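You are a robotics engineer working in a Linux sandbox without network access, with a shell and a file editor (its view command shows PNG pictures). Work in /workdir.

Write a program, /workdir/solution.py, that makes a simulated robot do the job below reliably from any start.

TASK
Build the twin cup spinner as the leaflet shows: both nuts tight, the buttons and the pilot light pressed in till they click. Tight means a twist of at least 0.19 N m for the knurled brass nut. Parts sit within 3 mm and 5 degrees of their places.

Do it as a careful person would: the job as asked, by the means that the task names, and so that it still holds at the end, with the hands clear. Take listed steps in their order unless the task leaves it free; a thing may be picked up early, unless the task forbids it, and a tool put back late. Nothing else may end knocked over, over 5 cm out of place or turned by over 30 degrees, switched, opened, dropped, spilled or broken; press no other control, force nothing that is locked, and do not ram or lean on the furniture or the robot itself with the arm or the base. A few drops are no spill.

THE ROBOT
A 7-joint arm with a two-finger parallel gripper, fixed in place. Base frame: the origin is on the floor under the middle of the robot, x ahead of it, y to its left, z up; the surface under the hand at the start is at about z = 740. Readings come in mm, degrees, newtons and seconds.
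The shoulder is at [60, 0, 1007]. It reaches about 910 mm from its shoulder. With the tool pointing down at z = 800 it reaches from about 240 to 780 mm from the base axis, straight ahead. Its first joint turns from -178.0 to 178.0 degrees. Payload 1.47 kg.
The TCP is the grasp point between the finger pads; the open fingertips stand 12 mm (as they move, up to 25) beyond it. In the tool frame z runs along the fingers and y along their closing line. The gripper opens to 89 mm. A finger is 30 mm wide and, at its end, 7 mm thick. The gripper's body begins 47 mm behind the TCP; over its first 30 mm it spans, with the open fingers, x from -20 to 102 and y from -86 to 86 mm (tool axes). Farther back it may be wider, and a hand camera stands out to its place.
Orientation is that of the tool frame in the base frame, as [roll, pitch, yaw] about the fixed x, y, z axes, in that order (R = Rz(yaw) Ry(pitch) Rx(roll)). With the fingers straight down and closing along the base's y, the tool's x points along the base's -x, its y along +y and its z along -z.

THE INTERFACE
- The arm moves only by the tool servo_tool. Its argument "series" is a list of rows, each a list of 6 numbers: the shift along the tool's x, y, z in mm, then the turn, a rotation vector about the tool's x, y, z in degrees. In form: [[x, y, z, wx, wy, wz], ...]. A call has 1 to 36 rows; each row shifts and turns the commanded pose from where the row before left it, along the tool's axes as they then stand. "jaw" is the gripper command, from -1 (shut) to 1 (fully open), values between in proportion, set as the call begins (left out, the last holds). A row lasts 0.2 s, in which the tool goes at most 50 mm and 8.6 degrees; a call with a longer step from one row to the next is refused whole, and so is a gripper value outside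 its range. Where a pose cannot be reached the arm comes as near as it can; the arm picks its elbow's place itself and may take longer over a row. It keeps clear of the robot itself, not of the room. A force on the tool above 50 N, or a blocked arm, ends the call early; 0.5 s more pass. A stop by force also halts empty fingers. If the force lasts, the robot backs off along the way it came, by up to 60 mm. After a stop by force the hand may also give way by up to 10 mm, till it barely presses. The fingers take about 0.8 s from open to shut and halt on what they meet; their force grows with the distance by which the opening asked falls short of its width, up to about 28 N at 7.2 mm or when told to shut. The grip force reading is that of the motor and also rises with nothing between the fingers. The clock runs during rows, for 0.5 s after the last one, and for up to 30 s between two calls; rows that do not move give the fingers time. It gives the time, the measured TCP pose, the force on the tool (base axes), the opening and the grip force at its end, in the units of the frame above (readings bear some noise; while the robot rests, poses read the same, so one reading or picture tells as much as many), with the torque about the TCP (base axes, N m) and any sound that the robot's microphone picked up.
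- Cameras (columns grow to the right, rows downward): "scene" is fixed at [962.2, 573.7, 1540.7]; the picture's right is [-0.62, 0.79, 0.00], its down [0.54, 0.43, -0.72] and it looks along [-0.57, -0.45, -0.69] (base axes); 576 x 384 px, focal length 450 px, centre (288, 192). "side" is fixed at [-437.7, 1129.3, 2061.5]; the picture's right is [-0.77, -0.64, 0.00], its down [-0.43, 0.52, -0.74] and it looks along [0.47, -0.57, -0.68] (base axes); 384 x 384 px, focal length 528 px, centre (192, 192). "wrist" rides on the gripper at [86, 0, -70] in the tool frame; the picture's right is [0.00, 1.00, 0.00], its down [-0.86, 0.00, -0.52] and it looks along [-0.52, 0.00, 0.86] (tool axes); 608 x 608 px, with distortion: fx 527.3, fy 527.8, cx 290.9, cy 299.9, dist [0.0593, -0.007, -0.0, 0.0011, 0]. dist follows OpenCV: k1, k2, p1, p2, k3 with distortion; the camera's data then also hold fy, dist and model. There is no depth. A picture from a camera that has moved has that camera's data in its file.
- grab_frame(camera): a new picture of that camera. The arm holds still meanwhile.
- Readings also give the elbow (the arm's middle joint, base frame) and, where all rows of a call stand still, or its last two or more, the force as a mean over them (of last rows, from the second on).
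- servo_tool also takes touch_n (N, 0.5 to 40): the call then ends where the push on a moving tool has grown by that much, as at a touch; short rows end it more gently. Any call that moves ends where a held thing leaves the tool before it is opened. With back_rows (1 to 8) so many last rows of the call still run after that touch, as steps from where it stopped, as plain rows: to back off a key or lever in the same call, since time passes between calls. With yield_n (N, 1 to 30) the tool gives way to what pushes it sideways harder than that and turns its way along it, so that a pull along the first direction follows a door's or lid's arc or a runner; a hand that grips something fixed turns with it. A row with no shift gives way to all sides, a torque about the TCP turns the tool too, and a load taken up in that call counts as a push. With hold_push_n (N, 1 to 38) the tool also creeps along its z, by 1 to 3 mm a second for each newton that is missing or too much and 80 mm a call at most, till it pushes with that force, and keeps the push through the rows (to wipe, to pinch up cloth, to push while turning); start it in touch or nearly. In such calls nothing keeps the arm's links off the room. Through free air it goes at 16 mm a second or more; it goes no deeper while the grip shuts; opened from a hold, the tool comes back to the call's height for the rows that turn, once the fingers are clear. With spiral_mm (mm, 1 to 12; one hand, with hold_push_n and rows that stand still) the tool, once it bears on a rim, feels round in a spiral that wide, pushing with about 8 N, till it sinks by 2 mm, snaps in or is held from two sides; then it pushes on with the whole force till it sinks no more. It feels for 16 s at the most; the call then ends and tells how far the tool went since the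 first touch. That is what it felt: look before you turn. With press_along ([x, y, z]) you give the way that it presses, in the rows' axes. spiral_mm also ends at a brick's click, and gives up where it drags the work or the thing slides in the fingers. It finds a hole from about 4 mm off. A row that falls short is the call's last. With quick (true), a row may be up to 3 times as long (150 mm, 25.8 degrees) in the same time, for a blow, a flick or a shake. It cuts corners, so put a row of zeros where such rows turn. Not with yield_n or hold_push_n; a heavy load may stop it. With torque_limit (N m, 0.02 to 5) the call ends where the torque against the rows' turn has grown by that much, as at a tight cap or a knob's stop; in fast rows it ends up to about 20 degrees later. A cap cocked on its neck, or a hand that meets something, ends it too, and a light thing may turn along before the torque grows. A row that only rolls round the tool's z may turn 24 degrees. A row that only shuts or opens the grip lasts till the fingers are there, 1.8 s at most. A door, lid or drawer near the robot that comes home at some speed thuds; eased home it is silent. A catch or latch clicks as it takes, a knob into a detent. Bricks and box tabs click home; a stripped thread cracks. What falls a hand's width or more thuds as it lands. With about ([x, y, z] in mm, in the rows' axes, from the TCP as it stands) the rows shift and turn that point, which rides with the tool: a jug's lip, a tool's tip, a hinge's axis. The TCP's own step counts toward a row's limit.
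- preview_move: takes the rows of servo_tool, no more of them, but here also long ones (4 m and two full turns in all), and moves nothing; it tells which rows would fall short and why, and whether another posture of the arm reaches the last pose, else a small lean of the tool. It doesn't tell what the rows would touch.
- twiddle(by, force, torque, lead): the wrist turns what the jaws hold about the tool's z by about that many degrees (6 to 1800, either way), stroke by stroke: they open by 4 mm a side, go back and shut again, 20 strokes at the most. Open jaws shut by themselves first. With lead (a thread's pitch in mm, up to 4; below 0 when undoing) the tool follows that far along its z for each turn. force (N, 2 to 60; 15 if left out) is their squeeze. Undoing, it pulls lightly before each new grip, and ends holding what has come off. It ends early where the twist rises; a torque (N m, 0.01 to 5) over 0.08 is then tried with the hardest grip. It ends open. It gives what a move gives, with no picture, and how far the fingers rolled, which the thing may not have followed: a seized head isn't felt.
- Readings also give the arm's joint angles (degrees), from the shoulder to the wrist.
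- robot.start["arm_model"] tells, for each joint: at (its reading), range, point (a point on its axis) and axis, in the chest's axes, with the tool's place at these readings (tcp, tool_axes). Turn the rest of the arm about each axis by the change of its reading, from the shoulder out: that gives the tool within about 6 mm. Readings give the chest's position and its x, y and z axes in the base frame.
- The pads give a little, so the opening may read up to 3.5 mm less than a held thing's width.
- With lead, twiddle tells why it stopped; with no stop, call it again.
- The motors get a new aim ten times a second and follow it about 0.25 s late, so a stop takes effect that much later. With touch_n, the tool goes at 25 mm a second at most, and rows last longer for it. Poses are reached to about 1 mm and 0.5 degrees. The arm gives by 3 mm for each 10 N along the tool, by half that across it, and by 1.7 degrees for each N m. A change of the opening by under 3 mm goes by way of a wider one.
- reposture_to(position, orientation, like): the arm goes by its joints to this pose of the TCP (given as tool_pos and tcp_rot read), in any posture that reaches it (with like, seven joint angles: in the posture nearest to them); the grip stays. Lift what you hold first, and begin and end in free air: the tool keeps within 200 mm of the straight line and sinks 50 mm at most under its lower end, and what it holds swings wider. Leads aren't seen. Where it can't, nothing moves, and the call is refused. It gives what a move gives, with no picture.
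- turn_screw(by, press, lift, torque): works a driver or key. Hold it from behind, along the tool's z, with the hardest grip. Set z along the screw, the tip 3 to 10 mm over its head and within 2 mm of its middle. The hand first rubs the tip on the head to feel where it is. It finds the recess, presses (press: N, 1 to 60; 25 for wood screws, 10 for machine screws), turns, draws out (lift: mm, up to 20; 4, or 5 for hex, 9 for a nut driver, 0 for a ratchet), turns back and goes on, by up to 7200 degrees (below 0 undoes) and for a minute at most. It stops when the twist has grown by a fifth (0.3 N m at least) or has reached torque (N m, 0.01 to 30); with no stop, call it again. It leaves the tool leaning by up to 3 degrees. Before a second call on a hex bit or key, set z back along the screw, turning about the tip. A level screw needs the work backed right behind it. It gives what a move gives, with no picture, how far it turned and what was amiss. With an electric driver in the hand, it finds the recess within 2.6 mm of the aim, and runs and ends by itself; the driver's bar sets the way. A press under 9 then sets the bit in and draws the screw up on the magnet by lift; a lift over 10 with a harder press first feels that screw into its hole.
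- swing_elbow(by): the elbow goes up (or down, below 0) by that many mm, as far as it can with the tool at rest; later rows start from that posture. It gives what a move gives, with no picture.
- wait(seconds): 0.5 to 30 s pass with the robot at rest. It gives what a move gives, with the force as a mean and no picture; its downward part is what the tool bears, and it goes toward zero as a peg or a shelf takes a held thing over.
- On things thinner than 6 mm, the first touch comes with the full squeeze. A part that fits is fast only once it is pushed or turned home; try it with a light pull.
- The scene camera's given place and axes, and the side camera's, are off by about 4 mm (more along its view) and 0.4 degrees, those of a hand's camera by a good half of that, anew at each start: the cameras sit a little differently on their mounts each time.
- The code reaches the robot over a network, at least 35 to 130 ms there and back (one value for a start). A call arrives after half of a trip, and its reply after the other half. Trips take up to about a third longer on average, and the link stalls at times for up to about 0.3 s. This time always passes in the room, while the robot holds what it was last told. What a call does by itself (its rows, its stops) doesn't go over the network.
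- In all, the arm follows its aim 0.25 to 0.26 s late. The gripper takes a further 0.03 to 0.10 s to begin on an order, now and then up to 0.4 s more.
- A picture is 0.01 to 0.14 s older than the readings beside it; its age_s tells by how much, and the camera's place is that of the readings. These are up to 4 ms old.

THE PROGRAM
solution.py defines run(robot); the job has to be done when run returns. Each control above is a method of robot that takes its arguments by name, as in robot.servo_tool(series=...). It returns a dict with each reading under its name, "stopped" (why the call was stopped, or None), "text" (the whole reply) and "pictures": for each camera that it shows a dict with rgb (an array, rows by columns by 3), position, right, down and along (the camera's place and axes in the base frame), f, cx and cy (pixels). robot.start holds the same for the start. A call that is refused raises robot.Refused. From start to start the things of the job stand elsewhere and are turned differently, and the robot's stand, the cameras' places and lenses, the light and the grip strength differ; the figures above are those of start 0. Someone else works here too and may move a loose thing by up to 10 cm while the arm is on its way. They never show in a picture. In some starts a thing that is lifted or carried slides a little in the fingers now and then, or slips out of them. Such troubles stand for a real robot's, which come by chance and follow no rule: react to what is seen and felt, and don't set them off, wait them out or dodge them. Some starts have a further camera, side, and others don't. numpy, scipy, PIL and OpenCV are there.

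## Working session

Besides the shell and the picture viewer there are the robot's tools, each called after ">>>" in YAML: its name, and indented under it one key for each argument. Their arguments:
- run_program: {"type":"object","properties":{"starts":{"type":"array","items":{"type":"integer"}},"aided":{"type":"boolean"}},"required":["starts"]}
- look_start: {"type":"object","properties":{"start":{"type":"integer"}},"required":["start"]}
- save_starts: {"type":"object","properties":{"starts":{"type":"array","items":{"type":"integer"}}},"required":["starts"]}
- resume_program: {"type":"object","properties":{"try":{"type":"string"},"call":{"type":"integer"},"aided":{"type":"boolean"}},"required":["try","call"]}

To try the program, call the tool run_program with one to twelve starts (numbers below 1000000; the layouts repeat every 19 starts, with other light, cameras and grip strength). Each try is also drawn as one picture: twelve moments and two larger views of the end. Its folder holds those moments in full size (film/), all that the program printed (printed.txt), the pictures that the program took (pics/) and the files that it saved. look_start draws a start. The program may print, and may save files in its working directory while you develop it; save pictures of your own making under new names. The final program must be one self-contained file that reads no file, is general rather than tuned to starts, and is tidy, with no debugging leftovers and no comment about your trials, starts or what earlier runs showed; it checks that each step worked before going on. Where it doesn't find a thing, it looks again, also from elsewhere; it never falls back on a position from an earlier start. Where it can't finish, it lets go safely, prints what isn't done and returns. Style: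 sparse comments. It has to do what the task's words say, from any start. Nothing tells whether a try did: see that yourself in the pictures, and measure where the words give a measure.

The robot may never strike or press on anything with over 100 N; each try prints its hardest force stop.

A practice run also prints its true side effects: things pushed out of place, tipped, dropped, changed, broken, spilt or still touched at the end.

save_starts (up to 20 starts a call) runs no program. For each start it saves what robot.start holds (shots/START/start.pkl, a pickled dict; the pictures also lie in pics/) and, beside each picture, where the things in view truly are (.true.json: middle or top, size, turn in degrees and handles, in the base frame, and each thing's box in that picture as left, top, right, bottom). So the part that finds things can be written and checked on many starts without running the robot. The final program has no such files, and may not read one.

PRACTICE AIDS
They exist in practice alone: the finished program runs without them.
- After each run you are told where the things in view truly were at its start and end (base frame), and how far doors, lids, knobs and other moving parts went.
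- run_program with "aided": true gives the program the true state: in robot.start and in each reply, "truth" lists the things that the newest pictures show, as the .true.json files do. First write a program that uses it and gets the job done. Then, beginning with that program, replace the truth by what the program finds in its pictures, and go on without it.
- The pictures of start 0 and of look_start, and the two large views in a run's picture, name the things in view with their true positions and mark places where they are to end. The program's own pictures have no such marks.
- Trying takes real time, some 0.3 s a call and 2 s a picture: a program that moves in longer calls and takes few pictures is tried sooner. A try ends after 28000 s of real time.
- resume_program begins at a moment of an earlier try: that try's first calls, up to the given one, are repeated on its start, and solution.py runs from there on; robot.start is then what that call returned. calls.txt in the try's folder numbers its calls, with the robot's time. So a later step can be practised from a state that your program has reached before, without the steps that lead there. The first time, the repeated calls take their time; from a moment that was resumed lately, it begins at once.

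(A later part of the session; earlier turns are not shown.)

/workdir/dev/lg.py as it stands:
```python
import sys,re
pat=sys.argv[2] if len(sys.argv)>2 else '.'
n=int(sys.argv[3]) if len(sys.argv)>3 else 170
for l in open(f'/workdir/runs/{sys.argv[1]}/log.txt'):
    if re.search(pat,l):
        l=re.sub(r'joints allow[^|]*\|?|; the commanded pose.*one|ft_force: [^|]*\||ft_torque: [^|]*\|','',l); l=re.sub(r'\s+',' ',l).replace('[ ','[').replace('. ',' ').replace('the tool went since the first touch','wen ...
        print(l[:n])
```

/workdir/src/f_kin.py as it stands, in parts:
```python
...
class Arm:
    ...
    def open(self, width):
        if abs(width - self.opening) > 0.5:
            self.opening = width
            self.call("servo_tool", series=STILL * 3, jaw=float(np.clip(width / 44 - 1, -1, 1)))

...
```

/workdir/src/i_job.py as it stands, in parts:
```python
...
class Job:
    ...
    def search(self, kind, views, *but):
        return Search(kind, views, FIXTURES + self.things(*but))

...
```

>>> run_program:
  starts: [67,69,70,71,72,73,74,75,79,83,86,87]

```text
start 67: the program ran to its end; ended at 2176 s after 1200 calls; force stops 0; side effects: none; picture: runs/023_start67/film.png
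truly, at the start (base frame, mm): motor hood middle [341.0, 578.0, 801.0], turned -45.0 degrees; gear motor middle [410.0, 762.0, 766.0], turned 15.0 degrees; spacer tube middle [163.0, 629.0, 799.0], turned -45.0 degrees; roller post middle [361.0, 318.0, 775.0], turned -45.0 degrees; roller middle [587.0, 240.0, 766.0], turned -121.0 degrees; roller middle [629.0, 198.0, 766.0], turned -121.0 degrees; drip pan middle [528.0, 132.0, 760.0], turned 152.0 degrees; orange foam arm middle [757.0, 283.0, 782.0], turned 135.0 degrees; gear motor middle [196.0, 722.0, 778.0], turned 136.0 degrees; spacer tube middle [205.0, 587.0, 799.0], turned -45.0 degrees; roller post middle [410.0, 269.0, 775.0], turned -45.0 degrees; roller middle [672.0, 156.0, 766.0], turned -121.0 degrees; roller middle [714.0, 113.0, 766.0], turned -121.0 degrees; drip pan middle [669.0, 81.0, 760.0], turned 131.0 degrees; orange foam arm middle [700.0, 226.0, 782.0], turned 135.0 degrees; knurled brass nut middle [130.0, 703.0, 747.0], turned -29.0 degrees
truly, at the end (base frame, mm): motor hood middle [401.0, 505.0, 807.0], turned -45.0 degrees; gear motor middle [443.0, 522.0, 814.0], turned -45.0 degrees; spacer tube middle [340.0, 446.0, 805.0], turned -74.0 degrees; roller post middle [526.0, 438.0, 781.0], turned -45.0 degrees; roller middle [535.0, 446.0, 799.0], turned -138.0 degrees; roller middle [518.0, 430.0, 799.0], turned -135.0 degrees; drip pan middle [579.0, 385.0, 766.0], turned 135.0 degrees; orange foam arm middle [529.0, 435.0, 815.0], turned 136.0 degrees; gear motor middle [383.0, 463.0, 814.0], turned -45.0 degrees; spacer tube middle [460.0, 564.0, 805.0], turned -59.0 degrees; roller post middle [467.0, 379.0, 781.0], turned -45.0 degrees; roller middle [475.0, 388.0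, 799.0], turned 46.0 degrees; roller middle [458.0, 372.0, 799.0], turned 47.0 degrees; drip pan middle [519.0, 327.0, 766.0], turned 135.0 degrees; orange foam arm middle [470.0, 376.0, 815.0], turned 134.0 degrees; knurled brass nut middle [341.0, 446.0, 863.0], turned -102.0 degrees
Trying again: the fingers missed the motor
Trying again: the button is not in the fingers as it was
Trying again: the held thing left the tool; the commanded pose is now the measured one
The spinner is built.

start 69: the program ran to its end; ended at 1806 s after 919 calls; force stops 0; side effects: none; picture: runs/023_start69/film.png
truly, at the start (base frame, mm): motor hood middle [368.0, 565.0, 801.0], turned 137.0 degrees; gear motor middle [177.0, 542.0, 778.0], turned 142.0 degrees; spacer tube middle [198.0, 594.0, 799.0], turned -45.0 degrees; roller post middle [396.0, 283.0, 775.0], turned -45.0 degrees; roller middle [622.0, 205.0, 766.0], turned -116.0 degrees; roller middle [665.0, 163.0, 766.0], turned -116.0 degrees; drip pan middle [550.0, 115.0, 760.0], turned -36.0 degrees; orange foam arm middle [792.0, 247.0, 782.0], turned 135.0 degrees; gear motor middle [141.0, 643.0, 766.0], turned -141.0 degrees; spacer tube middle [240.0, 552.0, 799.0], turned -45.0 degrees; roller post middle [445.0, 233.0, 775.0], turned -45.0 degrees; roller middle [707.0, 120.0, 766.0], turned -116.0 degrees; roller middle [750.0, 78.0, 766.0], turned -116.0 degrees; drip pan middle [684.0, -10.0, 760.0], turned 138.0 degrees; orange foam arm middle [735.0, 191.0, 782.0], turned 135.0 degrees; knurled brass nut middle [417.0, 724.0, 747.0], turned 171.0 degrees
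truly, at the end (base frame, mm): motor hood middle [436.0, 471.0, 807.0], turned -45.0 degrees; gear motor middle [478.0, 487.0, 814.0], turned -45.0 degrees; spacer tube middle [377.0, 410.0, 805.0], turned -74.0 degrees; roller post middle [561.0, 403.0, 781.0], turned -45.0 degrees; roller middle [570.0, 411.0, 799.0], turned -160.0 degrees; roller middle [554.0, 394.0, 799.0], turned -136.0 degrees; drip pan middle [613.0, 351.0, 766.0], turned -45.0 degrees; orange foam arm middle [505.0, 341.0, 815.0], turned 136.0 degrees; gear motor middle [419.0, 428.0, 814.0], turned -45.0 degrees; spacer tube middle [495.0, 529.0, 805.0], turned -74.0 degrees; roller post middle [502.0, 344.0, 781.0], turned -45.0 degrees; roller middle [510.0, 353.0, 799.0], turned -141.0 degrees; roller middle [494.0, 336.0, 799.0], turned -136.0 degrees; drip pan middle [554.0, 291.0, 766.0], turned 135.0 degrees; orange foam arm middle [564.0, 400.0, 815.0], turned 135.0 degrees; knurled brass nut middle [495.0, 529.0, 863.0], turned 107.0 degrees
The spinner is built.

start 70: the program ran to its end; ended at 2462 s after 1305 calls; force stops 0; side effects: none; picture: runs/023_start70/film.png
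truly, at the start (base frame, mm): motor hood middle [299.0, 780.0, 798.0], turned -74.0 degrees; gear motor middle [68.0, 710.0, 766.0], turned 55.0 degrees; spacer tube middle [92.0, 629.0, 799.0], turned -45.0 degrees; roller post middle [290.0, 318.0, 775.0], turned -45.0 degrees; roller middle [516.0, 240.0, 766.0], turned -123.0 degrees; roller middle [559.0, 198.0, 766.0], turned -123.0 degrees; drip pan middle [409.0, 202.0, 760.0], turned 139.0 degrees; orange foam arm middle [686.0, 283.0, 782.0], turned 135.0 degrees; gear motor middle [180.0, 545.0, 778.0], turned 73.0 degrees; spacer tube middle [134.0, 587.0, 799.0], turned -45.0 degrees; roller post middle [339.0, 269.0, 775.0], turned -45.0 degrees; roller middle [601.0, 156.0, 766.0], turned -123.0 degrees; roller middle [643.0, 113.0, 766.0], turned -123.0 degrees; drip pan middle [576.0, 59.0, 760.0], turned -90.0 degrees; orange foam arm middle [629.0, 226.0, 782.0], turned 135.0 degrees; knurled brass nut middle [-40.0, 593.0, 747.0], turned -65.0 degrees
truly, at the end (base frame, mm): motor hood middle [330.0, 506.0, 807.0], turned -45.0 degrees; gear motor middle [312.0, 463.0, 814.0], turned -45.0 degrees; spacer tube middle [269.0, 446.0, 805.0], turned -91.0 degrees; roller post middle [456.0, 438.0, 781.0], turned -45.0 degrees; roller middle [464.0, 446.0, 799.0], turned 45.0 degrees; roller middle [448.0, 430.0, 799.0], turned 58.0 degrees; drip pan middle [507.0, 386.0, 766.0], turned 135.0 degrees; orange foam arm middle [399.0, 376.0, 815.0], turned 134.0 degrees; gear motor middle [372.0, 522.0, 814.0], turned -44.0 degrees; spacer tube middle [389.0, 564.0, 805.0], turned -68.0 degrees; roller post middle [396.0, 379.0, 781.0], turned -45.0 degrees; roller middle [404.0, 387.0, 799.0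], turned -178.0 degrees; roller middle [388.0, 371.0, 799.0], turned 78.0 degrees; drip pan middle [448.0, 327.0, 766.0], turned 135.0 degrees; orange foam arm middle [458.0, 436.0, 815.0], turned 135.0 degrees; knurled brass nut middle [270.0, 446.0, 863.0], turned -142.0 degrees
Trying again: the hood met something on its way
Trying again: stopped in row 8: the held thing left the tool; the commanded pose is now the measured one
solution.py:1980: UserWarning: Gimbal lock detected. Setting third angle to zero since it is not possible to uniquely determine all angles.
  self.inspect(part)
Trying again: the pilot light is not in the fingers as it was
Trying again: the drip pan has moved
The spinner is built.

start 71: the program ran to its end; ended at 2142 s after 1214 calls; force stops 0; side effects: none; picture: runs/023_start71/film.png
truly, at the start (base frame, mm): motor hood middle [373.0, 631.0, 801.0], turned 137.0 degrees; gear motor middle [292.0, 818.0, 778.0], turned 63.0 degrees; spacer tube middle [198.0, 665.0, 799.0], turned -45.0 degrees; roller post middle [396.0, 354.0, 775.0], turned -45.0 degrees; roller middle [622.0, 276.0, 766.0], turned -119.0 degrees; roller middle [665.0, 233.0, 766.0], turned -119.0 degrees; drip pan middle [561.0, 202.0, 760.0], turned 39.0 degrees; orange foam arm middle [792.0, 318.0, 782.0], turned 135.0 degrees; gear motor middle [147.0, 760.0, 766.0], turned 119.0 degrees; spacer tube middle [240.0, 622.0, 799.0], turned -45.0 degrees; roller post middle [445.0, 304.0, 775.0], turned -45.0 degrees; roller middle [707.0, 191.0, 766.0], turned -119.0 degrees; roller middle [750.0, 148.0, 766.0], turned -119.0 degrees; drip pan middle [618.0, 106.0, 760.0], turned -156.0 degrees; orange foam arm middle [735.0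, 262.0, 782.0], turned 135.0 degrees; knurled brass nut middle [203.0, 582.0, 759.0], turned -33.0 degrees
truly, at the end (base frame, mm): motor hood middle [436.0, 541.0, 807.0], turned -45.0 degrees; gear motor middle [478.0, 558.0, 814.0], turned -45.0 degrees; spacer tube middle [377.0, 481.0, 805.0], turned -76.0 degrees; roller post middle [562.0, 474.0, 781.0], turned -45.0 degrees; roller middle [570.0, 482.0, 799.0], turned 46.0 degrees; roller middle [554.0, 466.0, 799.0], turned 55.0 degrees; drip pan middle [615.0, 421.0, 766.0], turned -45.0 degrees; orange foam arm middle [505.0, 413.0, 815.0], turned 136.0 degrees; gear motor middle [419.0, 498.0, 814.0], turned -45.0 degrees; spacer tube middle [496.0, 600.0, 805.0], turned -49.0 degrees; roller post middle [502.0, 415.0, 781.0], turned -45.0 degrees; roller middle [510.0, 423.0, 799.0], turned -135.0 degrees; roller middle [494.0, 407.0, 799.0], turned -136.0 degrees; drip pan middle [554.0, 362.0, 766.0], turned 135.0 degrees; orange foam arm middle [565.0, 471.0, 815.0], turned 135.0 degrees; knurled brass nut middle [376.0, 481.0, 863.0], turned -76.0 degrees
Trying again: the held thing left the tool; the commanded pose is now the measured one
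Trying again: the held thing left the tool; the commanded pose is now the measured one
The spinner is built.

start 72: the program ran to its end; ended at 1844 s after 986 calls; force stops 0; side effects: none; picture: runs/023_start72/film.png
truly, at the start (base frame, mm): motor hood middle [305.0, 543.0, 801.0], turned -45.0 degrees; gear motor middle [333.0, 745.0, 766.0], turned -63.0 degrees; spacer tube middle [127.0, 594.0, 799.0], turned -45.0 degrees; roller post middle [325.0, 283.0, 775.0], turned -45.0 degrees; roller middle [552.0, 205.0, 766.0], turned -125.0 degrees; roller middle [594.0, 163.0, 766.0], turned -125.0 degrees; drip pan middle [487.0, 101.0, 760.0], turned 164.0 degrees; orange foam arm middle [721.0, 247.0, 782.0], turned 135.0 degrees; gear motor middle [117.0, 696.0, 766.0], turned -41.0 degrees; spacer tube middle [170.0, 552.0, 799.0], turned -45.0 degrees; roller post middle [375.0, 233.0, 775.0], turned -45.0 degrees; roller middle [636.0, 120.0, 766.0], turned -125.0 degrees; roller middle [679.0, 78.0, 766.0], turned -125.0 degrees; drip pan middle [631.0, -11.0, 760.0], turned 136.0 degrees; orange foam arm middle [665.0, 191.0, 782.0], turned 135.0 degrees; knurled brass nut middle [214.0, 753.0, 749.0], turned 71.0 degrees
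truly, at the end (base frame, mm): motor hood middle [365.0, 471.0, 807.0], turned -45.0 degrees; gear motor middle [408.0, 487.0, 814.0], turned -44.0 degrees; spacer tube middle [305.0, 409.0, 805.0], turned -90.0 degrees; roller post middle [491.0, 403.0, 781.0], turned -45.0 degrees; roller middle [499.0, 412.0, 799.0], turned 45.0 degrees; roller middle [483.0, 395.0, 799.0], turned 59.0 degrees; drip pan middle [544.0, 351.0, 766.0], turned 135.0 degrees; orange foam arm middle [434.0, 341.0, 815.0], turned 136.0 degrees; gear motor middle [348.0, 427.0, 814.0], turned -44.0 degrees; spacer tube middle [424.0, 529.0, 805.0], turned -58.0 degrees; roller post middle [432.0, 344.0, 781.0], turned -45.0 degrees; roller middle [440.0, 351.0, 799.0], turned 45.0 degrees; roller middle [424.0, 336.0, 799.0], turned 66.0 degrees; drip pan middle [485.0, 291.0, 766.0], turned 135.0 degrees; orange foam arm middle [494.0, 400.0, 815.0], turned 136.0 degrees; knurled brass nut middle [305.0, 410.0, 863.0], turned -60.0 degrees
The spinner is built.

start 73: the program ran to its end; ended at 1984 s after 1051 calls; force stops 0; side effects: none; picture: runs/023_start73/film.png
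truly, at the start (base frame, mm): motor hood middle [374.0, 506.0, 766.0], turned 86.0 degrees; gear motor middle [539.0, 245.0, 778.0], turned -34.0 degrees; spacer tube middle [410.0, 380.0, 799.0], turned -90.0 degrees; roller post middle [330.0, 20.0, 775.0], turned -90.0 degrees; roller middle [435.0, -195.0, 766.0], turned -170.0 degrees; roller middle [435.0, -255.0, 766.0], turned -170.0 degrees; drip pan middle [319.0, -168.0, 760.0], turned 44.0 degrees; orange foam arm middle [585.0, -285.0, 782.0], turned 90.0 degrees; gear motor middle [664.0, 349.0, 766.0], turned 53.0 degrees; spacer tube middle [410.0, 320.0, 799.0], turned -90.0 degrees; roller post middle [330.0, -50.0, 775.0], turned -90.0 degrees; roller middle [435.0, -315.0, 766.0], turned -170.0 degrees; roller middle [435.0, -375.0, 766.0], turned -170.0 degrees; drip pan middle [345.0, -442.0, 756.0], turned 81.0 degrees; orange foam arm middle [505.0, -285.0, 782.0], turned 90.0 degrees; knurled brass nut middle [269.0, 140.0, 752.0], turned -93.0 degrees
truly, at the end (base frame, mm): motor hood middle [491.0, 125.0, 807.0], turned -90.0 degrees; gear motor middle [532.0, 107.0, 814.0], turned -90.0 degrees; roller post middle [532.0, -12.0, 781.0], turned -90.0 degrees; roller middle [544.0, -13.0, 799.0], turned 1.0 degrees; roller middle [521.0, -13.0, 799.0], turned 8.0 degrees; drip pan middle [532.0, -86.0, 766.0], turned -90.0 degrees; orange foam arm middle [449.0, -16.0, 815.0], turned 91.0 degrees; gear motor middle [448.0, 107.0, 814.0], turned -90.0 degrees; spacer tube middle [574.0, 125.0, 805.0], turned -123.0 degrees; roller post middle [449.0, -12.0, 781.0], turned -90.0 degrees; roller middle [460.0, -12.0, 799.0], turned 132.0 degrees; roller middle [437.0, -13.0, 799.0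], turned 179.0 degrees; drip pan middle [448.0, -85.0, 766.0], turned 90.0 degrees; orange foam arm middle [532.0, -16.0, 815.0], turned 90.0 degrees; knurled brass nut middle [406.0, 124.0, 863.0], turned -87.0 degrees; push button middle [529.0, 125.0, 859.0], turned 172.0 degrees
Trying again: the fingers missed the motor
The spinner is built.

start 74: the program ran to its end; ended at 2112 s after 1082 calls; force stops 0; side effects: none; picture: runs/023_start74/film.png
truly, at the start (base frame, mm): motor hood middle [270.0, 578.0, 801.0], turned -45.0 degrees; gear motor middle [300.0, 763.0, 772.0], turned 152.0 degrees; spacer tube middle [92.0, 629.0, 799.0], turned -45.0 degrees; roller post middle [290.0, 318.0, 775.0], turned -45.0 degrees; roller middle [516.0, 240.0, 766.0], turned -121.0 degrees; roller middle [559.0, 198.0, 766.0], turned -121.0 degrees; drip pan middle [383.0, 208.0, 760.0], turned -95.0 degrees; orange foam arm middle [686.0, 283.0, 782.0], turned 135.0 degrees; gear motor middle [151.0, 760.0, 778.0], turned 120.0 degrees; spacer tube middle [134.0, 587.0, 799.0], turned -45.0 degrees; roller post middle [339.0, 269.0, 775.0], turned -45.0 degrees; roller middle [601.0, 156.0, 766.0], turned -121.0 degrees; roller middle [643.0, 113.0, 766.0], turned -121.0 degrees; drip pan middle [601.0, 24.0, 760.0], turned 88.0 degrees; orange foam arm middle [629.0, 226.0, 782.0], turned 135.0 degrees; knurled brass nut middle [24.0, 507.0, 753.0], turned -49.0 degrees
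truly, at the end (base frame, mm): motor hood middle [327.0, 503.0, 807.0], turned -45.0 degrees; gear motor middle [311.0, 461.0, 814.0], turned -44.0 degrees; spacer tube middle [269.0, 443.0, 805.0], turned -90.0 degrees; roller post middle [455.0, 438.0, 781.0], turned -45.0 degrees; roller middle [463.0, 446.0, 799.0], turned -143.0 degrees; roller middle [446.0, 430.0, 799.0], turned 61.0 degrees; drip pan middle [507.0, 386.0, 766.0], turned 135.0 degrees; orange foam arm middle [398.0, 376.0, 815.0], turned 136.0 degrees; gear motor middle [370.0, 521.0, 814.0], turned -45.0 degrees; spacer tube middle [387.0, 564.0, 805.0], turned -50.0 degrees; roller post middle [395.0, 379.0, 781.0], turned -45.0 degrees; roller middle [404.0, 387.0, 799.0], turned 47.0 degrees; roller middle [387.0, 370.0, 799.0], turned 60.0 degrees; drip pan middle [448.0, 327.0, 766.0], turned -45.0 degrees; orange foam arm middle [457.0, 435.0, 815.0], turned 135.0 degrees; knurled brass nut middle [387.0, 564.0, 863.0], turned 5.0 degrees
Trying again: stopped in row 6: the held thing left the tool; the commanded pose is now the measured one
solution.py:1941: UserWarning: Gimbal lock detected. Setting third angle to zero since it is not possible to uniquely determine all angles.
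  views = self.inspect(part)
Trying again: the nut is not in the fingers as it was
The spinner is built.

start 75: the program ran to its end; ended at 1760 s after 921 calls; force stops 0; side effects: none; picture: runs/023_start75/film.png
truly, at the start (base frame, mm): motor hood middle [500.0, 168.0, 801.0], turned -90.0 degrees; gear motor middle [399.0, 433.0, 766.0], turned 126.0 degrees; spacer tube middle [410.0, 330.0, 799.0], turned -90.0 degrees; roller post middle [330.0, -30.0, 775.0], turned -90.0 degrees; roller middle [435.0, -245.0, 766.0], turned -167.0 degrees; roller middle [435.0, -305.0, 766.0], turned -167.0 degrees; drip pan middle [303.0, -240.0, 760.0], turned -89.0 degrees; orange foam arm middle [585.0, -335.0, 782.0], turned 90.0 degrees; gear motor middle [574.0, 302.0, 778.0], turned -83.0 degrees; spacer tube middle [410.0, 270.0, 799.0], turned -90.0 degrees; roller post middle [330.0, -100.0, 775.0], turned -90.0 degrees; roller middle [435.0, -365.0, 766.0], turned -167.0 degrees; roller middle [435.0, -425.0, 766.0], turned -167.0 degrees; drip pan middle [308.0, -479.0, 758.0], turned -6.0 degrees; orange foam arm middle [505.0, -335.0, 782.0], turned 90.0 degrees; knurled brass nut middle [274.0, 105.0, 747.0], turned -144.0 degrees
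truly, at the end (base frame, mm): motor hood middle [491.0, 75.0, 807.0], turned -90.0 degrees; gear motor middle [448.0, 57.0, 814.0], turned -90.0 degrees; spacer tube middle [406.0, 75.0, 805.0], turned -136.0 degrees; roller post middle [532.0, -61.0, 781.0], turned -90.0 degrees; roller middle [544.0, -61.0, 799.0], turned 178.0 degrees; roller middle [521.0, -62.0, 799.0], turned -180.0 degrees; drip pan middle [532.0, -136.0, 766.0], turned -90.0 degrees; orange foam arm middle [448.0, -66.0, 815.0], turned 90.0 degrees; gear motor middle [532.0, 57.0, 814.0], turned -90.0 degrees; spacer tube middle [574.0, 74.0, 805.0], turned -130.0 degrees; roller post middle [448.0, -62.0, 781.0], turned -90.0 degrees; roller middle [460.0, -62.0, 799.0], turned 2.0 degrees; roller middle [437.0, -63.0, 799.0], turned 179.0 degrees; drip pan middle [448.0, -135.0, 766.0], turned -90.0 degrees; orange foam arm middle [532.0, -66.0, 815.0], turned 91.0 degrees; knurled brass nut middle [406.0, 74.0, 863.0], turned 22.0 degrees
The spinner is built.

start 79: the program ran to its end; ended at 2119 s after 1150 calls; force stops 0; side effects: none; picture: runs/023_start79/film.png
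truly, at the start (base frame, mm): motor hood middle [235.0, 543.0, 801.0], turned -45.0 degrees; gear motor middle [-33.0, 599.0, 766.0], turned 130.0 degrees; spacer tube middle [57.0, 594.0, 799.0], turned -45.0 degrees; roller post middle [255.0, 283.0, 775.0], turned -45.0 degrees; roller middle [481.0, 205.0, 766.0], turned -120.0 degrees; roller middle [523.0, 163.0, 766.0], turned -120.0 degrees; drip pan middle [390.0, 129.0, 760.0], turned -45.0 degrees; orange foam arm middle [651.0, 247.0, 782.0], turned 135.0 degrees; gear motor middle [103.0, 634.0, 778.0], turned 47.0 degrees; spacer tube middle [99.0, 552.0, 799.0], turned -45.0 degrees; roller post middle [304.0, 233.0, 775.0], turned -45.0 degrees; roller middle [566.0, 120.0, 766.0], turned -120.0 degrees; roller middle [608.0, 78.0, 766.0], turned -120.0 degrees; drip pan middle [684.0, 25.0, 754.0], turned 96.0 degrees; orange foam arm middle [594.0, 191.0, 782.0], turned 135.0 degrees; knurled brass nut middle [170.0, 778.0, 750.0], turned 25.0 degrees
truly, at the end (base frame, mm): motor hood middle [295.0, 471.0, 807.0], turned -45.0 degrees; gear motor middle [277.0, 428.0, 814.0], turned -45.0 degrees; spacer tube middle [235.0, 410.0, 805.0], turned -98.0 degrees; roller post middle [420.0, 403.0, 781.0], turned 135.0 degrees; roller middle [429.0, 411.0, 799.0], turned 46.0 degrees; roller middle [412.0, 395.0, 799.0], turned 49.0 degrees; drip pan middle [472.0, 350.0, 766.0], turned -45.0 degrees; orange foam arm middle [363.0, 342.0, 815.0], turned 137.0 degrees; gear motor middle [337.0, 487.0, 814.0], turned -45.0 degrees; spacer tube middle [354.0, 528.0, 805.0], turned -77.0 degrees; roller post middle [361.0, 344.0, 781.0], turned -45.0 degrees; roller middle [369.0, 352.0, 799.0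], turned 46.0 degrees; roller middle [353.0, 336.0, 799.0], turned 95.0 degrees; drip pan middle [412.0, 291.0, 766.0], turned 135.0 degrees; orange foam arm middle [424.0, 400.0, 815.0], turned 134.0 degrees; knurled brass nut middle [235.0, 410.0, 863.0], turned -60.0 degrees
solution.py:1941: UserWarning: Gimbal lock detected. Setting third angle to zero since it is not possible to uniquely determine all angles.
  views = self.inspect(part)
Trying again: the nut is not in the fingers as it was
Trying again: stopped in row 2: the held thing left the tool; the commanded pose is now the measured one
The spinner is built.

start 83: the program ran to its end; ended at 2071 s after 1147 calls; force stops 0; side effects: none; picture: runs/023_start83/film.png
truly, at the start (base frame, mm): motor hood middle [270.0, 508.0, 801.0], turned -45.0 degrees; gear motor middle [57.0, 657.0, 766.0], turned -167.0 degrees; spacer tube middle [92.0, 559.0, 799.0], turned -45.0 degrees; roller post middle [290.0, 247.0, 775.0], turned -45.0 degrees; roller middle [516.0, 170.0, 766.0], turned -125.0 degrees; roller middle [559.0, 127.0, 766.0], turned -125.0 degrees; drip pan middle [396.0, 134.0, 760.0], turned -41.0 degrees; orange foam arm middle [686.0, 212.0, 782.0], turned 135.0 degrees; gear motor middle [343.0, 679.0, 766.0], turned -120.0 degrees; spacer tube middle [134.0, 516.0, 799.0], turned -45.0 degrees; roller post middle [339.0, 198.0, 775.0], turned -45.0 degrees; roller middle [601.0, 85.0, 766.0], turned -125.0 degrees; roller middle [643.0, 42.0, 766.0], turned -125.0 degrees; drip pan middle [580.0, -17.0, 760.0], turned -66.0 degrees; orange foam arm middle [629.0, 156.0, 782.0], turned 135.0 degrees; knurled brass nut middle [246.0, 607.0, 759.0], turned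 -163.0 degrees
truly, at the end (base frame, mm): motor hood middle [330.0, 435.0, 807.0], turned -45.0 degrees; gear motor middle [312.0, 392.0, 814.0], turned -45.0 degrees; spacer tube middle [271.0, 375.0, 805.0], turned -91.0 degrees; roller post middle [456.0, 368.0, 781.0], turned -45.0 degrees; roller middle [464.0, 376.0, 799.0], turned -139.0 degrees; roller middle [448.0, 359.0, 799.0], turned 57.0 degrees; drip pan middle [508.0, 314.0, 766.0], turned 135.0 degrees; orange foam arm middle [399.0, 305.0, 815.0], turned 135.0 degrees; gear motor middle [372.0, 451.0, 814.0], turned -45.0 degrees; spacer tube middle [390.0, 493.0, 805.0], turned -73.0 degrees; roller post middle [396.0, 308.0, 781.0], turned -45.0 degrees; roller middle [404.0, 316.0, 799.0], turned -147.0 degrees; roller middle [389.0, 300.0, 799.0], turned -136.0 degrees; drip pan middle [448.0, 256.0, 766.0], turned -45.0 degrees; orange foam arm middle [459.0, 365.0, 815.0], turned 135.0 degrees; knurled brass nut middle [389.0, 494.0, 863.0], turned 168.0 degrees
Trying again: stopped in row 7: the held thing left the tool; the commanded pose is now the measured one
Trying again: stopped in row 2: the held thing left the tool; the commanded pose is now the measured one
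Trying again: the foam arm is not in the fingers as it was
The spinner is built.

start 86: the program ran to its end; ended at 1849 s after 1033 calls; force stops 0; side effects: none; picture: runs/023_start86/film.png
truly, at the start (base frame, mm): motor hood middle [341.0, 578.0, 801.0], turned -45.0 degrees; gear motor middle [410.0, 762.0, 766.0], turned 15.0 degrees; spacer tube middle [163.0, 629.0, 799.0], turned -45.0 degrees; roller post middle [361.0, 318.0, 775.0], turned -45.0 degrees; roller middle [587.0, 240.0, 766.0], turned -121.0 degrees; roller middle [629.0, 198.0, 766.0], turned -121.0 degrees; drip pan middle [528.0, 132.0, 760.0], turned 152.0 degrees; orange foam arm middle [757.0, 283.0, 782.0], turned 135.0 degrees; gear motor middle [196.0, 722.0, 778.0], turned 136.0 degrees; spacer tube middle [205.0, 587.0, 799.0], turned -45.0 degrees; roller post middle [410.0, 269.0, 775.0], turned -45.0 degrees; roller middle [672.0, 156.0, 766.0], turned -121.0 degrees; roller middle [714.0, 113.0, 766.0], turned -121.0 degrees; drip pan middle [669.0, 81.0, 760.0], turned 131.0 degrees; orange foam arm middle [700.0, 226.0, 782.0], turned 135.0 degrees; knurled brass nut middle [130.0, 703.0, 747.0], turned -29.0 degrees
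truly, at the end (base frame, mm): motor hood middle [400.0, 506.0, 807.0], turned -45.0 degrees; gear motor middle [443.0, 522.0, 814.0], turned -45.0 degrees; spacer tube middle [340.0, 446.0, 805.0], turned -91.0 degrees; roller post middle [527.0, 439.0, 781.0], turned -45.0 degrees; roller middle [534.0, 447.0, 799.0], turned 45.0 degrees; roller middle [518.0, 431.0, 799.0], turned 82.0 degrees; drip pan middle [579.0, 387.0, 766.0], turned 135.0 degrees; orange foam arm middle [470.0, 377.0, 815.0], turned 136.0 degrees; gear motor middle [384.0, 463.0, 814.0], turned -45.0 degrees; spacer tube middle [460.0, 565.0, 805.0], turned -60.0 degrees; roller post middle [467.0, 379.0, 781.0], turned -45.0 degrees; roller middle [476.0, 387.0, 799.0], turned -150.0 degrees; roller middle [459.0, 371.0, 799.0], turned -138.0 degrees; drip pan middle [520.0, 327.0, 766.0], turned 135.0 degrees; orange foam arm middle [529.0, 436.0, 815.0], turned 135.0 degrees; knurled brass nut middle [341.0, 446.0, 863.0], turned -97.0 degrees
The spinner is built.

start 87: the program ran to its end; ended at 2225 s after 1149 calls; force stops 0; side effects: none; picture: runs/023_start87/film.png
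truly, at the start (base frame, mm): motor hood middle [270.0, 649.0, 801.0], turned -45.0 degrees; gear motor middle [180.0, 826.0, 778.0], turned 57.0 degrees; spacer tube middle [92.0, 700.0, 799.0], turned -45.0 degrees; roller post middle [290.0, 389.0, 775.0], turned -45.0 degrees; roller middle [516.0, 311.0, 766.0], turned -122.0 degrees; roller middle [559.0, 269.0, 766.0], turned -122.0 degrees; drip pan middle [665.0, 92.0, 755.0], turned -32.0 degrees; orange foam arm middle [686.0, 354.0, 782.0], turned 135.0 degrees; gear motor middle [23.0, 732.0, 766.0], turned 6.0 degrees; spacer tube middle [134.0, 658.0, 799.0], turned -45.0 degrees; roller post middle [339.0, 339.0, 775.0], turned -45.0 degrees; roller middle [601.0, 226.0, 766.0], turned -122.0 degrees; roller middle [643.0, 184.0, 766.0], turned -122.0 degrees; drip pan middle [567.0, 79.0, 760.0], turned -41.0 degrees; orange foam arm middle [629.0, 297.0, 782.0], turned 135.0 degrees; knurled brass nut middle [315.0, 805.0, 749.0], turned -19.0 degrees
truly, at the end (base frame, mm): motor hood middle [330.0, 576.0, 807.0], turned -45.0 degrees; gear motor middle [372.0, 593.0, 814.0], turned -45.0 degrees; spacer tube middle [270.0, 516.0, 805.0], turned -92.0 degrees; roller post middle [456.0, 509.0, 781.0], turned 135.0 degrees; roller middle [464.0, 517.0, 799.0], turned -138.0 degrees; roller middle [448.0, 501.0, 799.0], turned -136.0 degrees; drip pan middle [449.0, 397.0, 766.0], turned 135.0 degrees; orange foam arm middle [399.0, 447.0, 815.0], turned 135.0 degrees; gear motor middle [313.0, 534.0, 814.0], turned -45.0 degrees; spacer tube middle [389.0, 635.0, 805.0], turned -76.0 degrees; roller post middle [397.0, 450.0, 781.0], turned -45.0 degrees; roller middle [405.0, 458.0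, 799.0], turned -146.0 degrees; drip pan middle [508.0, 456.0, 766.0], turned 135.0 degrees; orange foam arm middle [459.0, 506.0, 815.0], turned 136.0 degrees; knurled brass nut middle [389.0, 635.0, 863.0], turned 132.0 degrees; push button middle [303.0, 550.0, 859.0], turned 154.0 degrees
Trying again: the motor has moved
The spinner is built.
```

```bash
cd /workdir && cp -r src dev/src_bak_023 && python3 dev/rep.py 023 | cut -c1-250 | head -12; python3 dev/lg.py 023_start74 'board|placed|TROUBLE|twiddle|wind|\] nut|spiral|leant|!!' 170 | cut -c1-170 | head -50; grep -a -e '] absent' -e '] withdraw' -e '] refused' runs/023*/log.txt | tr -s ' '| cut -c10-150
```

```text
023_start67 [1200|2800s < the fingers missed the m> b1.01 T1070/7 T1070/7 T48/2! b1.00 z0.04 | T1060/7 T1060/7 T384/5! b1.00 z-0.09 | P16s < the button is not in the> b1.01 P16s P16s spiral b1.00 spiral b1.00 thud < the held thing left the > b1.00 b1
023_start69 [919|2494s T1070/7 T1070/7 T251/7! b1.03 z-0.24 | T1060/7 T1060/7 T518/8 W0! W1! b1.00 z-0.01 | P16s P16s P16s b1.05
023_start70 [1305|2941s spiral b1.01 < the hood met something o> b1.00 T1070/7 T1070/7 T890/6 W0! W1! b1.02 z-0.45 | T1060/7 T1060/7 T880/7 W2! W3! b1.01 z-0.44 | < stopped in row 8: the he> b1.01 thud < the pilot light is not i> b1.00 P16s P16s P16s
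023_start71 [1214|2815s W9 W9 W11! W0! W1! b1.00 z-0.33 | T1090/7 T1090/7 T56/2! b1.03 z-0.19 | P16s P16s < the held thing left the > b1.01 P16s < the held thing left the > b1.00 b1.02
023_start72 [986|2373s T1070/7 T1070/7 T21/2! b1.01 z-0.28 | T1050/7 T1050/7 T241/8! b1.01 z-0.29 | P16s P16s P16s spiral b1.05 b1.02
023_start73 [1051|2624s < the fingers missed the m> b1.01 T1060/7 T1060/7 T163/4! b1.01 z-0.12 | T1060/7 T1060/7 T181/4! b1.04 z-0.2 | P16s P16s P16s b1.03
023_start74 [1082|2904s < stopped in row 6: the he> b1.00 spiral b1.64 < the nut is not in the fi> b1.00 T1070/7 T1070/7 T31/2! b1.02 z0.11 | T1060/7 T1060/7 T552/10! b1.01 z-0.16 | P16s P16s P16s b1.02
023_start75 [921|2251s T1060/7 T1060/7 T164/4! b1.03 z-0.08 | T920/6 T1100/7 T156/3! b1.03 z-0.27 | P16s P16s P16s b1.07
023_start79 [1150|2679s T1070/7 T1070/7 T47/2! b1.00 z-0.28 | thud < the nut is not in the fi> b1.00 < stopped in row 2: the he> b1.04 T1050/7 T1050/7 T174/5! b1.06 z-0.41 | spiral spiral b1.03 P16s P16s P16s b1.03
023_start83 [1147|2659s < stopped in row 7: the he> b1.03 T1080/7 T1080/7 T11/2! b1.02 z-0.08 | T1050/7 T1050/7 T85/3! b1.02 z-0.23 | P16s P16s P16s < stopped in row 2: the he> b1.02 < the foam arm is not in t> b1.02 b1.04
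023_start86 [1033|2394s T1070/7 T1070/7 T65/2! b1.00 z0.01 | T1060/7 T1060/7 T185/4! b1.01 z-0.36 | P16s P16s P16s b0.98
023_start87 [1149|2801s < the motor has moved > b1.00 W9 W9 W10! W11! b1.01 z-0.44 | T1090/7 T1097/8 T368/8 W0! W1! b1.01 z-0.13 | P16s P16s P16s b1.02
[118|861s] !! servo_tool width: 0.1 | stopped in row 6: the held thing left the tool 
[118|861s] TROUBLE stopped in row 6: the held thing left the tool 
[152|914s] board [-0.1 -0 0 0 -0 0 ] 0.78 0.78 
[179|959s] placed motor [0.24 0.25 -0.35] [0.5 0.86] 0.72 [46] 
[209|1014s] placed motor [0.3 0.25 0.24] [0.46 1.74] 0.59 [52] 
[245|1085s] placed spacer tube [0.79 0.08 0.7 ] [1.06 0.17] 0.86 [58] 
[282|1154s] placed spacer tube [-0.33 -0.63 0.43] [0.83 0.22] 0.85 [64] 
[308|1234s] leant [0.31 0.3 2.4 ] mean force: [-1.45, -2.02, 4.01] | width: 52.7 | 
[309|1268s] spiral [-2.94 0.16 1.6 ] mean force: [1.22, 0.63, 4.04] | width: 53.4 | went: [-2.3, -2.2, -0.8] 
[326|1289s] board [-1.3 0.5 0 0 -0 0.4] 0.72 0.44 
[326|1290s] placed hood [-1.11 -0.13 0.03] [1.12 0.62] 0.74 [70, 71, 72, 73, 74] 
[384|1366s] TROUBLE the nut is not in the fingers as it was 
[386|1368s] !! servo_tool width: 0.0 | stopped in row 1: the held thing left the tool 
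[419|1417s] board [-0 -0.1 -0 0 -0 0 ] 0.71 0.71 
[456|1478s] nut [0.35 0.15 0.7 ] 24.60 [2.2, 2.7, 0.8] 
[457|1578s] twiddle [84.06 123.87 138.12] -14.60 mean force: [0.18, -0.11, -0.01] | width: 37.5 | fingers rolled: 1070.0 | strokes: 7 
[469|1591s] nut [0.27 -0.06 -0.1 ] 24.90 [0.4, -0.5, -0.1] 
[470|1697s] twiddle [83.85 124.09 134.32] -14.70 mean force: [-0.18, -0.11, -0.03] | width: 38.0 | fingers rolled: 1070.0 | strokes: 7 
[478|1707s] nut [0.34 0.01 -0.02] 24.90 [0.2, 0.3, -0.2] 
[479|1727s] !! twiddle mean force: [-0.04, 0.0, -0.11] | width: 37.7 | fingers rolled: 31.0 | strokes: 2 | stopped: the twist at the wrist rose to the torque asked for 
[479|1727s] twiddle [84.63 124.43 135.32] 5.90 mean force: [-0.04, 0.0, -0.11] | width: 37.7 | fingers rolled: 31.0 | strokes: 2 | stopped: the twist at the wrist rose to
[494|1745s] board [-0 0.1 0 -0 -0 -0.1] 0.67 0.66 
[494|1746s] placed nut [-0.29 0.04 0.11] [0.31 0.44] 0.79 [100, 101, 102, 103] 
[538|1804s] nut [-0.16 -0.01 -0.03] 24.40 [1.6, -1.5, 0.8] 
[539|1905s] twiddle [-84.16 123.99 136.24] 12.50 mean force: [0.07, -0.07, 0.2] | width: 37.8 | fingers rolled: 1060.0 | strokes: 7 
[547|1917s] nut [0.19 0.06 0.37] 24.70 [-1.0, 0.6, 0.2] 
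[548|2013s] twiddle [-83.67 123.92 134.64] 12.60 mean force: [-0.1, -0.04, -0.12] | width: 38.1 | fingers rolled: 1060.0 | strokes: 7 
[563|2026s] nut [-0.02 0.13 0.1 ] 24.70 [0.2, 0.0, 0.0] 
[564|2134s] !! twiddle mean force: [-0.06, -0.18, 0.13] | width: 37.7 | fingers rolled: 552.0 | strokes: 10 | stopped: the twist at the wrist rose to the torque asked for
[564|2134s] twiddle [-84.45 123.99 134.64] 19.90 mean force: [-0.06, -0.18, 0.13] | width: 37.7 | fingers rolled: 552.0 | strokes: 10 | stopped: the twist at the wrist ro
[582|2149s] board [0 0 0 -0 -0 -0.] 0.72 0.71 
[582|2149s] placed nut [-0.11 -0.1 -0.16] [0.22 0.28] 0.83 [110, 111, 112, 113] 
[624|2212s] !! servo_tool width: 0.0 | heard: snap | stopped in row 23: the force on the tool changed by as much as was asked; the commanded pose now lies on the row's li
[665|2268s] !! servo_tool width: 0.0 | heard: snap | stopped in row 20: the force on the tool changed by as much as was asked; the commanded pose now lies on the row's li
[754|2438s] !! servo_tool width: 0.0 | heard: snap | stopped in row 21: the force on the tool changed by as much as was asked; the commanded pose now lies on the row's li
[784|2491s] placed roller post [0.01 -0.34 0.47] [0.58 0.86] 0.86 [147] 
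[811|2535s] placed roller post [0.61 -0.06 0.54] [0.81 0.42] 0.86 [153] 
[839|2578s] placed roller [0.65 -0.29 0.16] [0.73 0.23] 0.73 [159] 
[875|2630s] placed roller [0.59 0.49 0.01] [0.76 0.65] 0.74 [165] 
[905|2672s] placed roller [0.56 -0.16 -0.13] [0.6 0.51] 0.65 [171] 
[934|2717s] placed roller [0.33 -0.1 -0.08] [0.35 0.09] 0.56 [177] 
[966|2761s] placed drip pan [0.47 -1.25 1.38] [1.93 1.24] 0.54 [183] 
[999|2800s] placed drip pan [0.45 -0.83 0.68] [1.17 0.2 ] 0.58 [189] 
[1030|2841s] placed foam arm [0.32 -0.06 -0.8 ] [0.87 0.67] 0.63 [196] 
[1068|2890s] placed foam arm [0.22 0.12 -0.83] [0.86 0.7 ] 0.54 [204] 
[1082|2903s] board [-0.1 0.2 0 -0 -0 -0 ] 0.59 0.58 
start69/log.txt:[118|622s] refused [83.2, 16.1, 5.5, 101.8, -33.5, 46.6, -111.2] [37. 18. 1. 95. 31. 73. 73.] 24 
start71/log.txt:[117|710s] refused [26.9, 61.5, 2.0, 32.4, 5.5, 115.2, 14.5] [42. 52. 1. 48. 29. 82. 84.] 24 
start71/log.txt:[177|812s] refused [88.1, 48.0, 1.3, 48.4, -15.7, 87.4, -74.8] [49. 28. 1. 82. 15. 70. 89.] 24 
start74/log.txt:[335|1306s] refused [89.6, 9.9, -1.9, 126.3, 20.6, 40.1, 98.1] [124. 21. -2. 133. -84. 58. 150.] 24 
start74/log.txt:[338|1308s] refused [107.5, 15.3, -3.1, 129.8, -31.2, 49.0, 123.7] [124. 21. -2. 133. -84. 58. 150.] 12 
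start74/log.txt:[340|1308s] refused [107.5, 15.3, -3.1, 129.8, -31.2, 49.0, 123.7] [115. 18. -2. 132. -58. 54. 137.] 6 
start74/log.txt:[344|1310s] refused [116.5, 18.2, -3.8, 131.4, -56.9, 53.6, 136.1] [124. 21. -2. 133. -84. 58. 150.] 6 
start74/log.txt:[346|1310s] refused [116.5, 18.2, -3.8, 131.4, -56.9, 53.6, 136.1] [119. 19. -2. 132. -71. 56. 143.] 3 
start74/log.txt:[349|1311s] refused [105.5, 20.1, 12.2, 131.8, -73.7, 60.4, 144.2] [124. 21. -2. 133. -84. 58. 150.] 3 
start79/log.txt:[405|1389s] refused [71.6, 24.4, 11.5, 110.5, 31.5, 26.2, -73.9] [ 94. 18. -5. 126. -108. 39. 140.] 24 
start83/log.txt:[421|1369s] refused [68.4, -12.8, -4.6, 140.4, -22.2, 60.2, -171.4] [ 95. 44. -1. 75. -36. 109. 142.] 24 
```

```bash
cd /workdir && cat > dev/spirals.py <<'E'
import glob,re,sys
rows=[]
for f in sorted(glob.glob('/workdir/runs/02*/log.txt')):
    ls=open(f,errors='ignore').read().split('\n')
    for i,l in enumerate(ls):
        m=re.search(r'==== place \d+ ([a-z ]+) robot',l)
        if m: kind=m[1]
        if '] leant' in l:
            g=lambda l:' '.join(re.search(r'\] \w[\w ]* \[(.*?)\]',l)[1].split())
            s=kind+' '+f.split('/')[-2]+' low['+g(ls[i-1] if 'lower' in ls[i-1] else l)+'] leant['+g(l).split()[-1]+']'
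            for k in ls[i+1:i+6]:
                if '] spiral' in k: s+=' sp['+g(k)+']'
                if '] board' in k: s+=' board['+g(k)+']'
                if '] leant' in k or '====' in k: break
                if '] placed' in k: s+=' placed['+g(k)+']'
            rows.append(s)
print('\n'.join(sorted(rows)))
E
python3 dev/spirals.py | cut -c1-170; python3 dev/lg.py 023_start70 '.' 200 | grep -B7 -A12 'TROUBLE the hood' | cut -c1-170
```

```text
button 021_start47 low[0.31 -0.12 5.84] leant[0.84]
button 022_start58 low[0.87 0.4 6.29] leant[0.59]
button 022_start60 low[0.03 0.18 6.43] leant[0.33]
button 022_start62 low[-0.44 -0.02 5.02] leant[-0.18]
button 022_start66 low[0.5 0.26 6.2] leant[0.5]
button 022_start66 low[0.96 -0.11 7.06] leant[6.86] sp[-0.1 -0.75 0.56] board[0.1 -0.3 -0. 0. 0. -0.]
drip pan 021_start39 low[0.23 0.14 4.25] leant[-0.25] placed[-0.3 -1.05 0.66]
drip pan 022_start43 low[0.98 0.17 3.35] leant[-0.25] placed[0.76 -0.19 0.65]
drip pan 022_start68 low[0.79 -0.24 2.68] leant[-0.32] placed[0.75 -0.41 0.11]
drip pan 023_start67 low[0.4 0.45 4.58] leant[4.78] sp[-0.73 0.73 4.98] board[0.2 -0.1 0. 0. -0. -0.2]
drip pan 023_start70 low[0.79 0.6 3.84] leant[3.54] sp[-0.91 0.17 -0.06] board[0.2 -0.2 -0. 0. 0. -0.2] placed[-0.9 0.62 -0.43]
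drip pan 023_start72 low[0.6 0.25 2.73] leant[2.63] sp[-0.25 -0.03 2.83] board[-0.1 0. -0. 0. -0. -0.2] placed[0.54 -0.59 -0.62]
foam arm 021_start57 low[-0.05 -0.06 2.51] leant[1.11] placed[-0.28 0.52 -0.32] board[-0.1 0. 0. -0. -0. 0.1]
foam arm 022_start64 low[0.88 0.03 9.37] leant[-0.73] placed[0.09 -0.02 -0.55] board[-0. -0. 0. -0. -0. 0.]
foam arm 023_start75 low[0.18 -0.61 2.68] leant[0.98] placed[0.48 -0.12 -0.45]
hood 020_start53 low[1.23 -0.51 59.91] leant[59.91] sp[-0.75 -2.21 60.01]
hood 020_start53 low[1.97 1.25 60.26] leant[60.26] sp[0.98 4.22 60.26]
hood 020_start53 low[1.99 -1.94 59.8] leant[59.8] sp[1.78 -1.73 60.3] board[-0. 0.3 -0. 0. -0. 0.]
hood 023_start74 low[0.31 0.02 2.5] leant[2.4] sp[-2.94 0.16 1.6] board[-1.3 0.5 0. 0. -0. 0.4] placed[-1.11 -0.13 0.03]
motor 020_start41 low[0.31 -0.75 9.64] leant[0.24] placed[0.16 -0.01 0.07]
motor 020_start48 low[0.08 0.11 9.5] leant[0.] placed[0.28 -0.34 -0.36]
motor 020_start53 low[0.7 0.79 11.03] leant[10.83] sp[-0.78 0.43 -0.47] board[0.2 0. 0. 0. -0. -0.] placed[0.4 0.29 0.]
motor 021_start42 low[0.02 -0.28 9.22] leant[-0.28] placed[-0.07 -0.07 -0.41]
motor 021_start51 low[-0.22 -0.61 9.41] leant[-0.19] board[-0.2 -0.1 -0. 0. -0. -0.] placed[0.14 0.24 -0.13]
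motor 021_start51 low[0.94 0.68 3.41] leant[3.31] sp[-0.82 -0.09 2.61]
motor 022_start58 low[0.14 -0.45 10.43] leant[4.93] placed[0.32 -0.41 0.05]
motor 022_start61 low[0.63 -0.73 10.65] leant[10.45] sp[0.06 -0.87 -0.15] board[0. -0.2 -0. 0. -0. -0.] placed[0.07 -0.43 -0.36]
motor 023_start70 low[0.47 -0.19 10.45] leant[0.05] board[0. -0.2 -0. 0. -0. 0.] placed[0.15 -0.06 -0.23]
motor 023_start70 low[1.8 -0.03 5.25] leant[5.25] sp[1.38 0.26 4.95]
motor 023_start70 low[2.01 -0.52 11.25] leant[5.15]
nut 020_start40 low[0.86 -0.45 13.01] leant[5.61]
nut 021_start44 low[0.25 0.65 13.32] leant[5.92]
nut 022_start64 low[0.51 0.44 13.33] leant[6.03]
nut 023_start73 low[0.93 -0.47 13.37] leant[6.17]
nut 023_start83 low[0.12 0.51 13.79] leant[5.99]
nut 023_start86 low[0.13 0.36 13.17] leant[5.77]
pilot light 020_start52 low[-0.14 -0.09 6.76] leant[6.36] sp[-0.78 -0.16 1.56] board[0. -0.2 0. -0. -0. -0.]
pilot light 021_start38 low[-0.25 0.17 5.99] leant[0.49]
pilot light 022_start60 low[0.35 0.23 7.34] leant[6.94] sp[-1.13 0.16 1.24] board[-0.1 -0.2 -0. 0. -0. -0.1]
pilot light 023_start79 low[0.07 0.15 6.77] leant[6.47] sp[-2.26 1.35 4.37]
pilot light 023_start79 low[0.12 0.1 6.99] leant[6.79] sp[-2.36 0.31 4.49] board[-0.1 0.1 -0. 0. -0. -0.1]
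roller 021_start38 low[0.02 -0.31 4.25] leant[1.35] placed[0.18 0.45 -0.29]
roller 022_start65 low[0.64 0.38 4.54] leant[-0.46] placed[0.8 0.3 -0.02]
roller 022_start66 low[0.58 0.85 4.41] leant[0.01] placed[0.92 0.48 0.06]
roller post 020_start41 low[0.57 0.09 12.82] leant[0.32] placed[0.75 0.03 0.35]
roller post 020_start50 low[0.66 -0.04 12.08] leant[-0.12] placed[0.37 -0.65 0.07]
roller post 020_start54 low[0.36 -0.16 12.19] leant[-0.21] placed[0.23 -0.76 0.03]
roller post 020_start55 low[0.15 0.33 12.52] leant[0.22] placed[0.16 -0.12 0.42]
roller post 021_start43 low[1.09 -0.29 12.74] leant[12.34] sp[0.29 0.31 -0.56] board[0.2 -0. 0. 0. -0. 0.1] placed[0.36 -0.16 -0.05]
roller post 021_start46 low[1.09 -0.39 12.87] leant[12.37] sp[-0.41 0. 0.57] board[0.4 -0. 0. -0. -0. -0.1] placed[-0.09 -0.14 -0.11]
roller post 021_start47 low[0.06 0.13 12.04] leant[0.14] placed[-0.05 0.34 -0.08]
roller post 021_start47 low[0.1 0.07 12.36] leant[-0.04] placed[0.59 -0.39 0.19]
roller post 022_start58 low[0.52 -0.52 12.47] leant[0.47] placed[0.88 0.17 0.27]
roller post 022_start61 low[0.62 -0.16 12.12] leant[0.12] placed[0.52 -0.31 0.22]
roller post 022_start62 low[0.17 -0.13 12.33] leant[0.03] placed[-0.1 -0.42 0.26]
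roller post 022_start63 low[0.09 0.63 13.05] leant[0.35] placed[0.14 0.33 0.2]
roller post 022_start68 low[-0.13 0.21 15.72] leant[11.92]
roller post 022_start68 low[-0.2 0.42 4.32] leant[4.12] sp[-2.54 -0.93 4.82] board[-0. -0. -0. 0. -0. -0.1] placed[-0.21 -0.36 0.]
roller post 022_start68 low[0.55 -0.6 12.53] leant[12.43] sp[-0.16 -0.04 -0.17] board[0. -0. 0. -0. -0. -0.] placed[-0.26 -0.22 0.02]
roller post 023_start67 low[0.58 0.4 12.7] leant[12.3] sp[-0.91 0.61 0.7] board[-0. -0.1 0. 0. -0. -0.1] placed[-0.54 0.33 -0.19]
roller post 023_start72 low[0.16 -0.61 12.17] leant[0.37] placed[0.41 -0.5 0.15]
roller post 023_start72 low[0.45 0.51 12.5] leant[-0.3] placed[0.29 0.26 0.09]
roller post 023_start75 low[0.24 0.04 12.32] leant[0.22] placed[-0.01 0.03 -0.33]
roller post 023_start79 low[0.52 0.24 12.86] leant[-0.04] placed[0.88 -0.19 0.33]
roller post 023_start86 low[0.91 0.59 12.66] leant[4.76] placed[0.69 0.17 0.46]
[266|966s] inspect hood [173.3 340.4 45.3 -4.7 -2.3 -118.7] 0.88 34.39 [50, 51] 
[266|973s] plan hood False [106.1 378.9 81.8 -175.9 55.3 154.7] [-49.4 360.1 79.1 180 60 150 ] 53 71.00 120 
[271|980s] pregrasp [0 -0 0.1 -0.1 -0.1 -0 ] 0.55 [52] 
[273|983s] closed 53.20 53 [-0.4 0.6 0.5 -0.1 -0.1 0.1] [0.3, 0.2, -0.6] 
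[276|994s] inhand [0.2 -0.7 -0.2] [-8.79 0.01 -4.4 ] 0.59 53.20 [53] 
[276|994s] inland [-126.07 -18.86] 
[281|1007s] inhand [0 0 -0.] [0.04 0 -0 ] 0.59 52.70 [54] 
[282|1011s] TROUBLE the hood met something on its way 
[297|1037s] inspect hood [173.4 340.6 44.9 -4.7 -2.4 -118.8] 0.88 23.95 [55, 56] 
[300|1047s] inspect hood [173.3 340.5 44.9 -4.7 -2.5 -118.8] 0.81 42.04 [55, 56, 57] 
[315|1068s] board [0.1 -0.1 -0 0 0 0 ] 0.75 0.75 
[315|1070s] ==== place 4 hood robot time 538.50 [52.7, 3.4, -3.1, 112.8, -10.1, 51.7, 38.6] 
[321|1081s] inspect hood [173.2 340.3 45.4 -4.7 -2.5 -118.8] 0.76 28.68 [62, 63] 
[321|1084s] plan hood False [106.2 379 82 175.7 -55.2 -25.2] [-49.4 360.1 79.1 180 -60 -30 ] 53 71.00 120 
[326|1089s] pregrasp [0.1 0 0 0.1 0 -0.1] 0.73 [64] 
[328|1092s] closed 53.10 53 [0.5 0.3 0.9 -0 -0 0.1] [0.7, -0.2, 0.4] 
[331|1107s] inhand [0.1 -0 -0.2] [0.05 -0.08 0.14] 0.85 53.10 [65] 
[331|1107s] inland [-126.13 -18.97] 
[337|1124s] inhand [0 -0 0.] [-0.05 -0.02 0.03] 0.85 53.10 [66] 
[347|1137s] lower [0.53 0.64 -0.59] [0.0, -0.2, -0.8] True 
```

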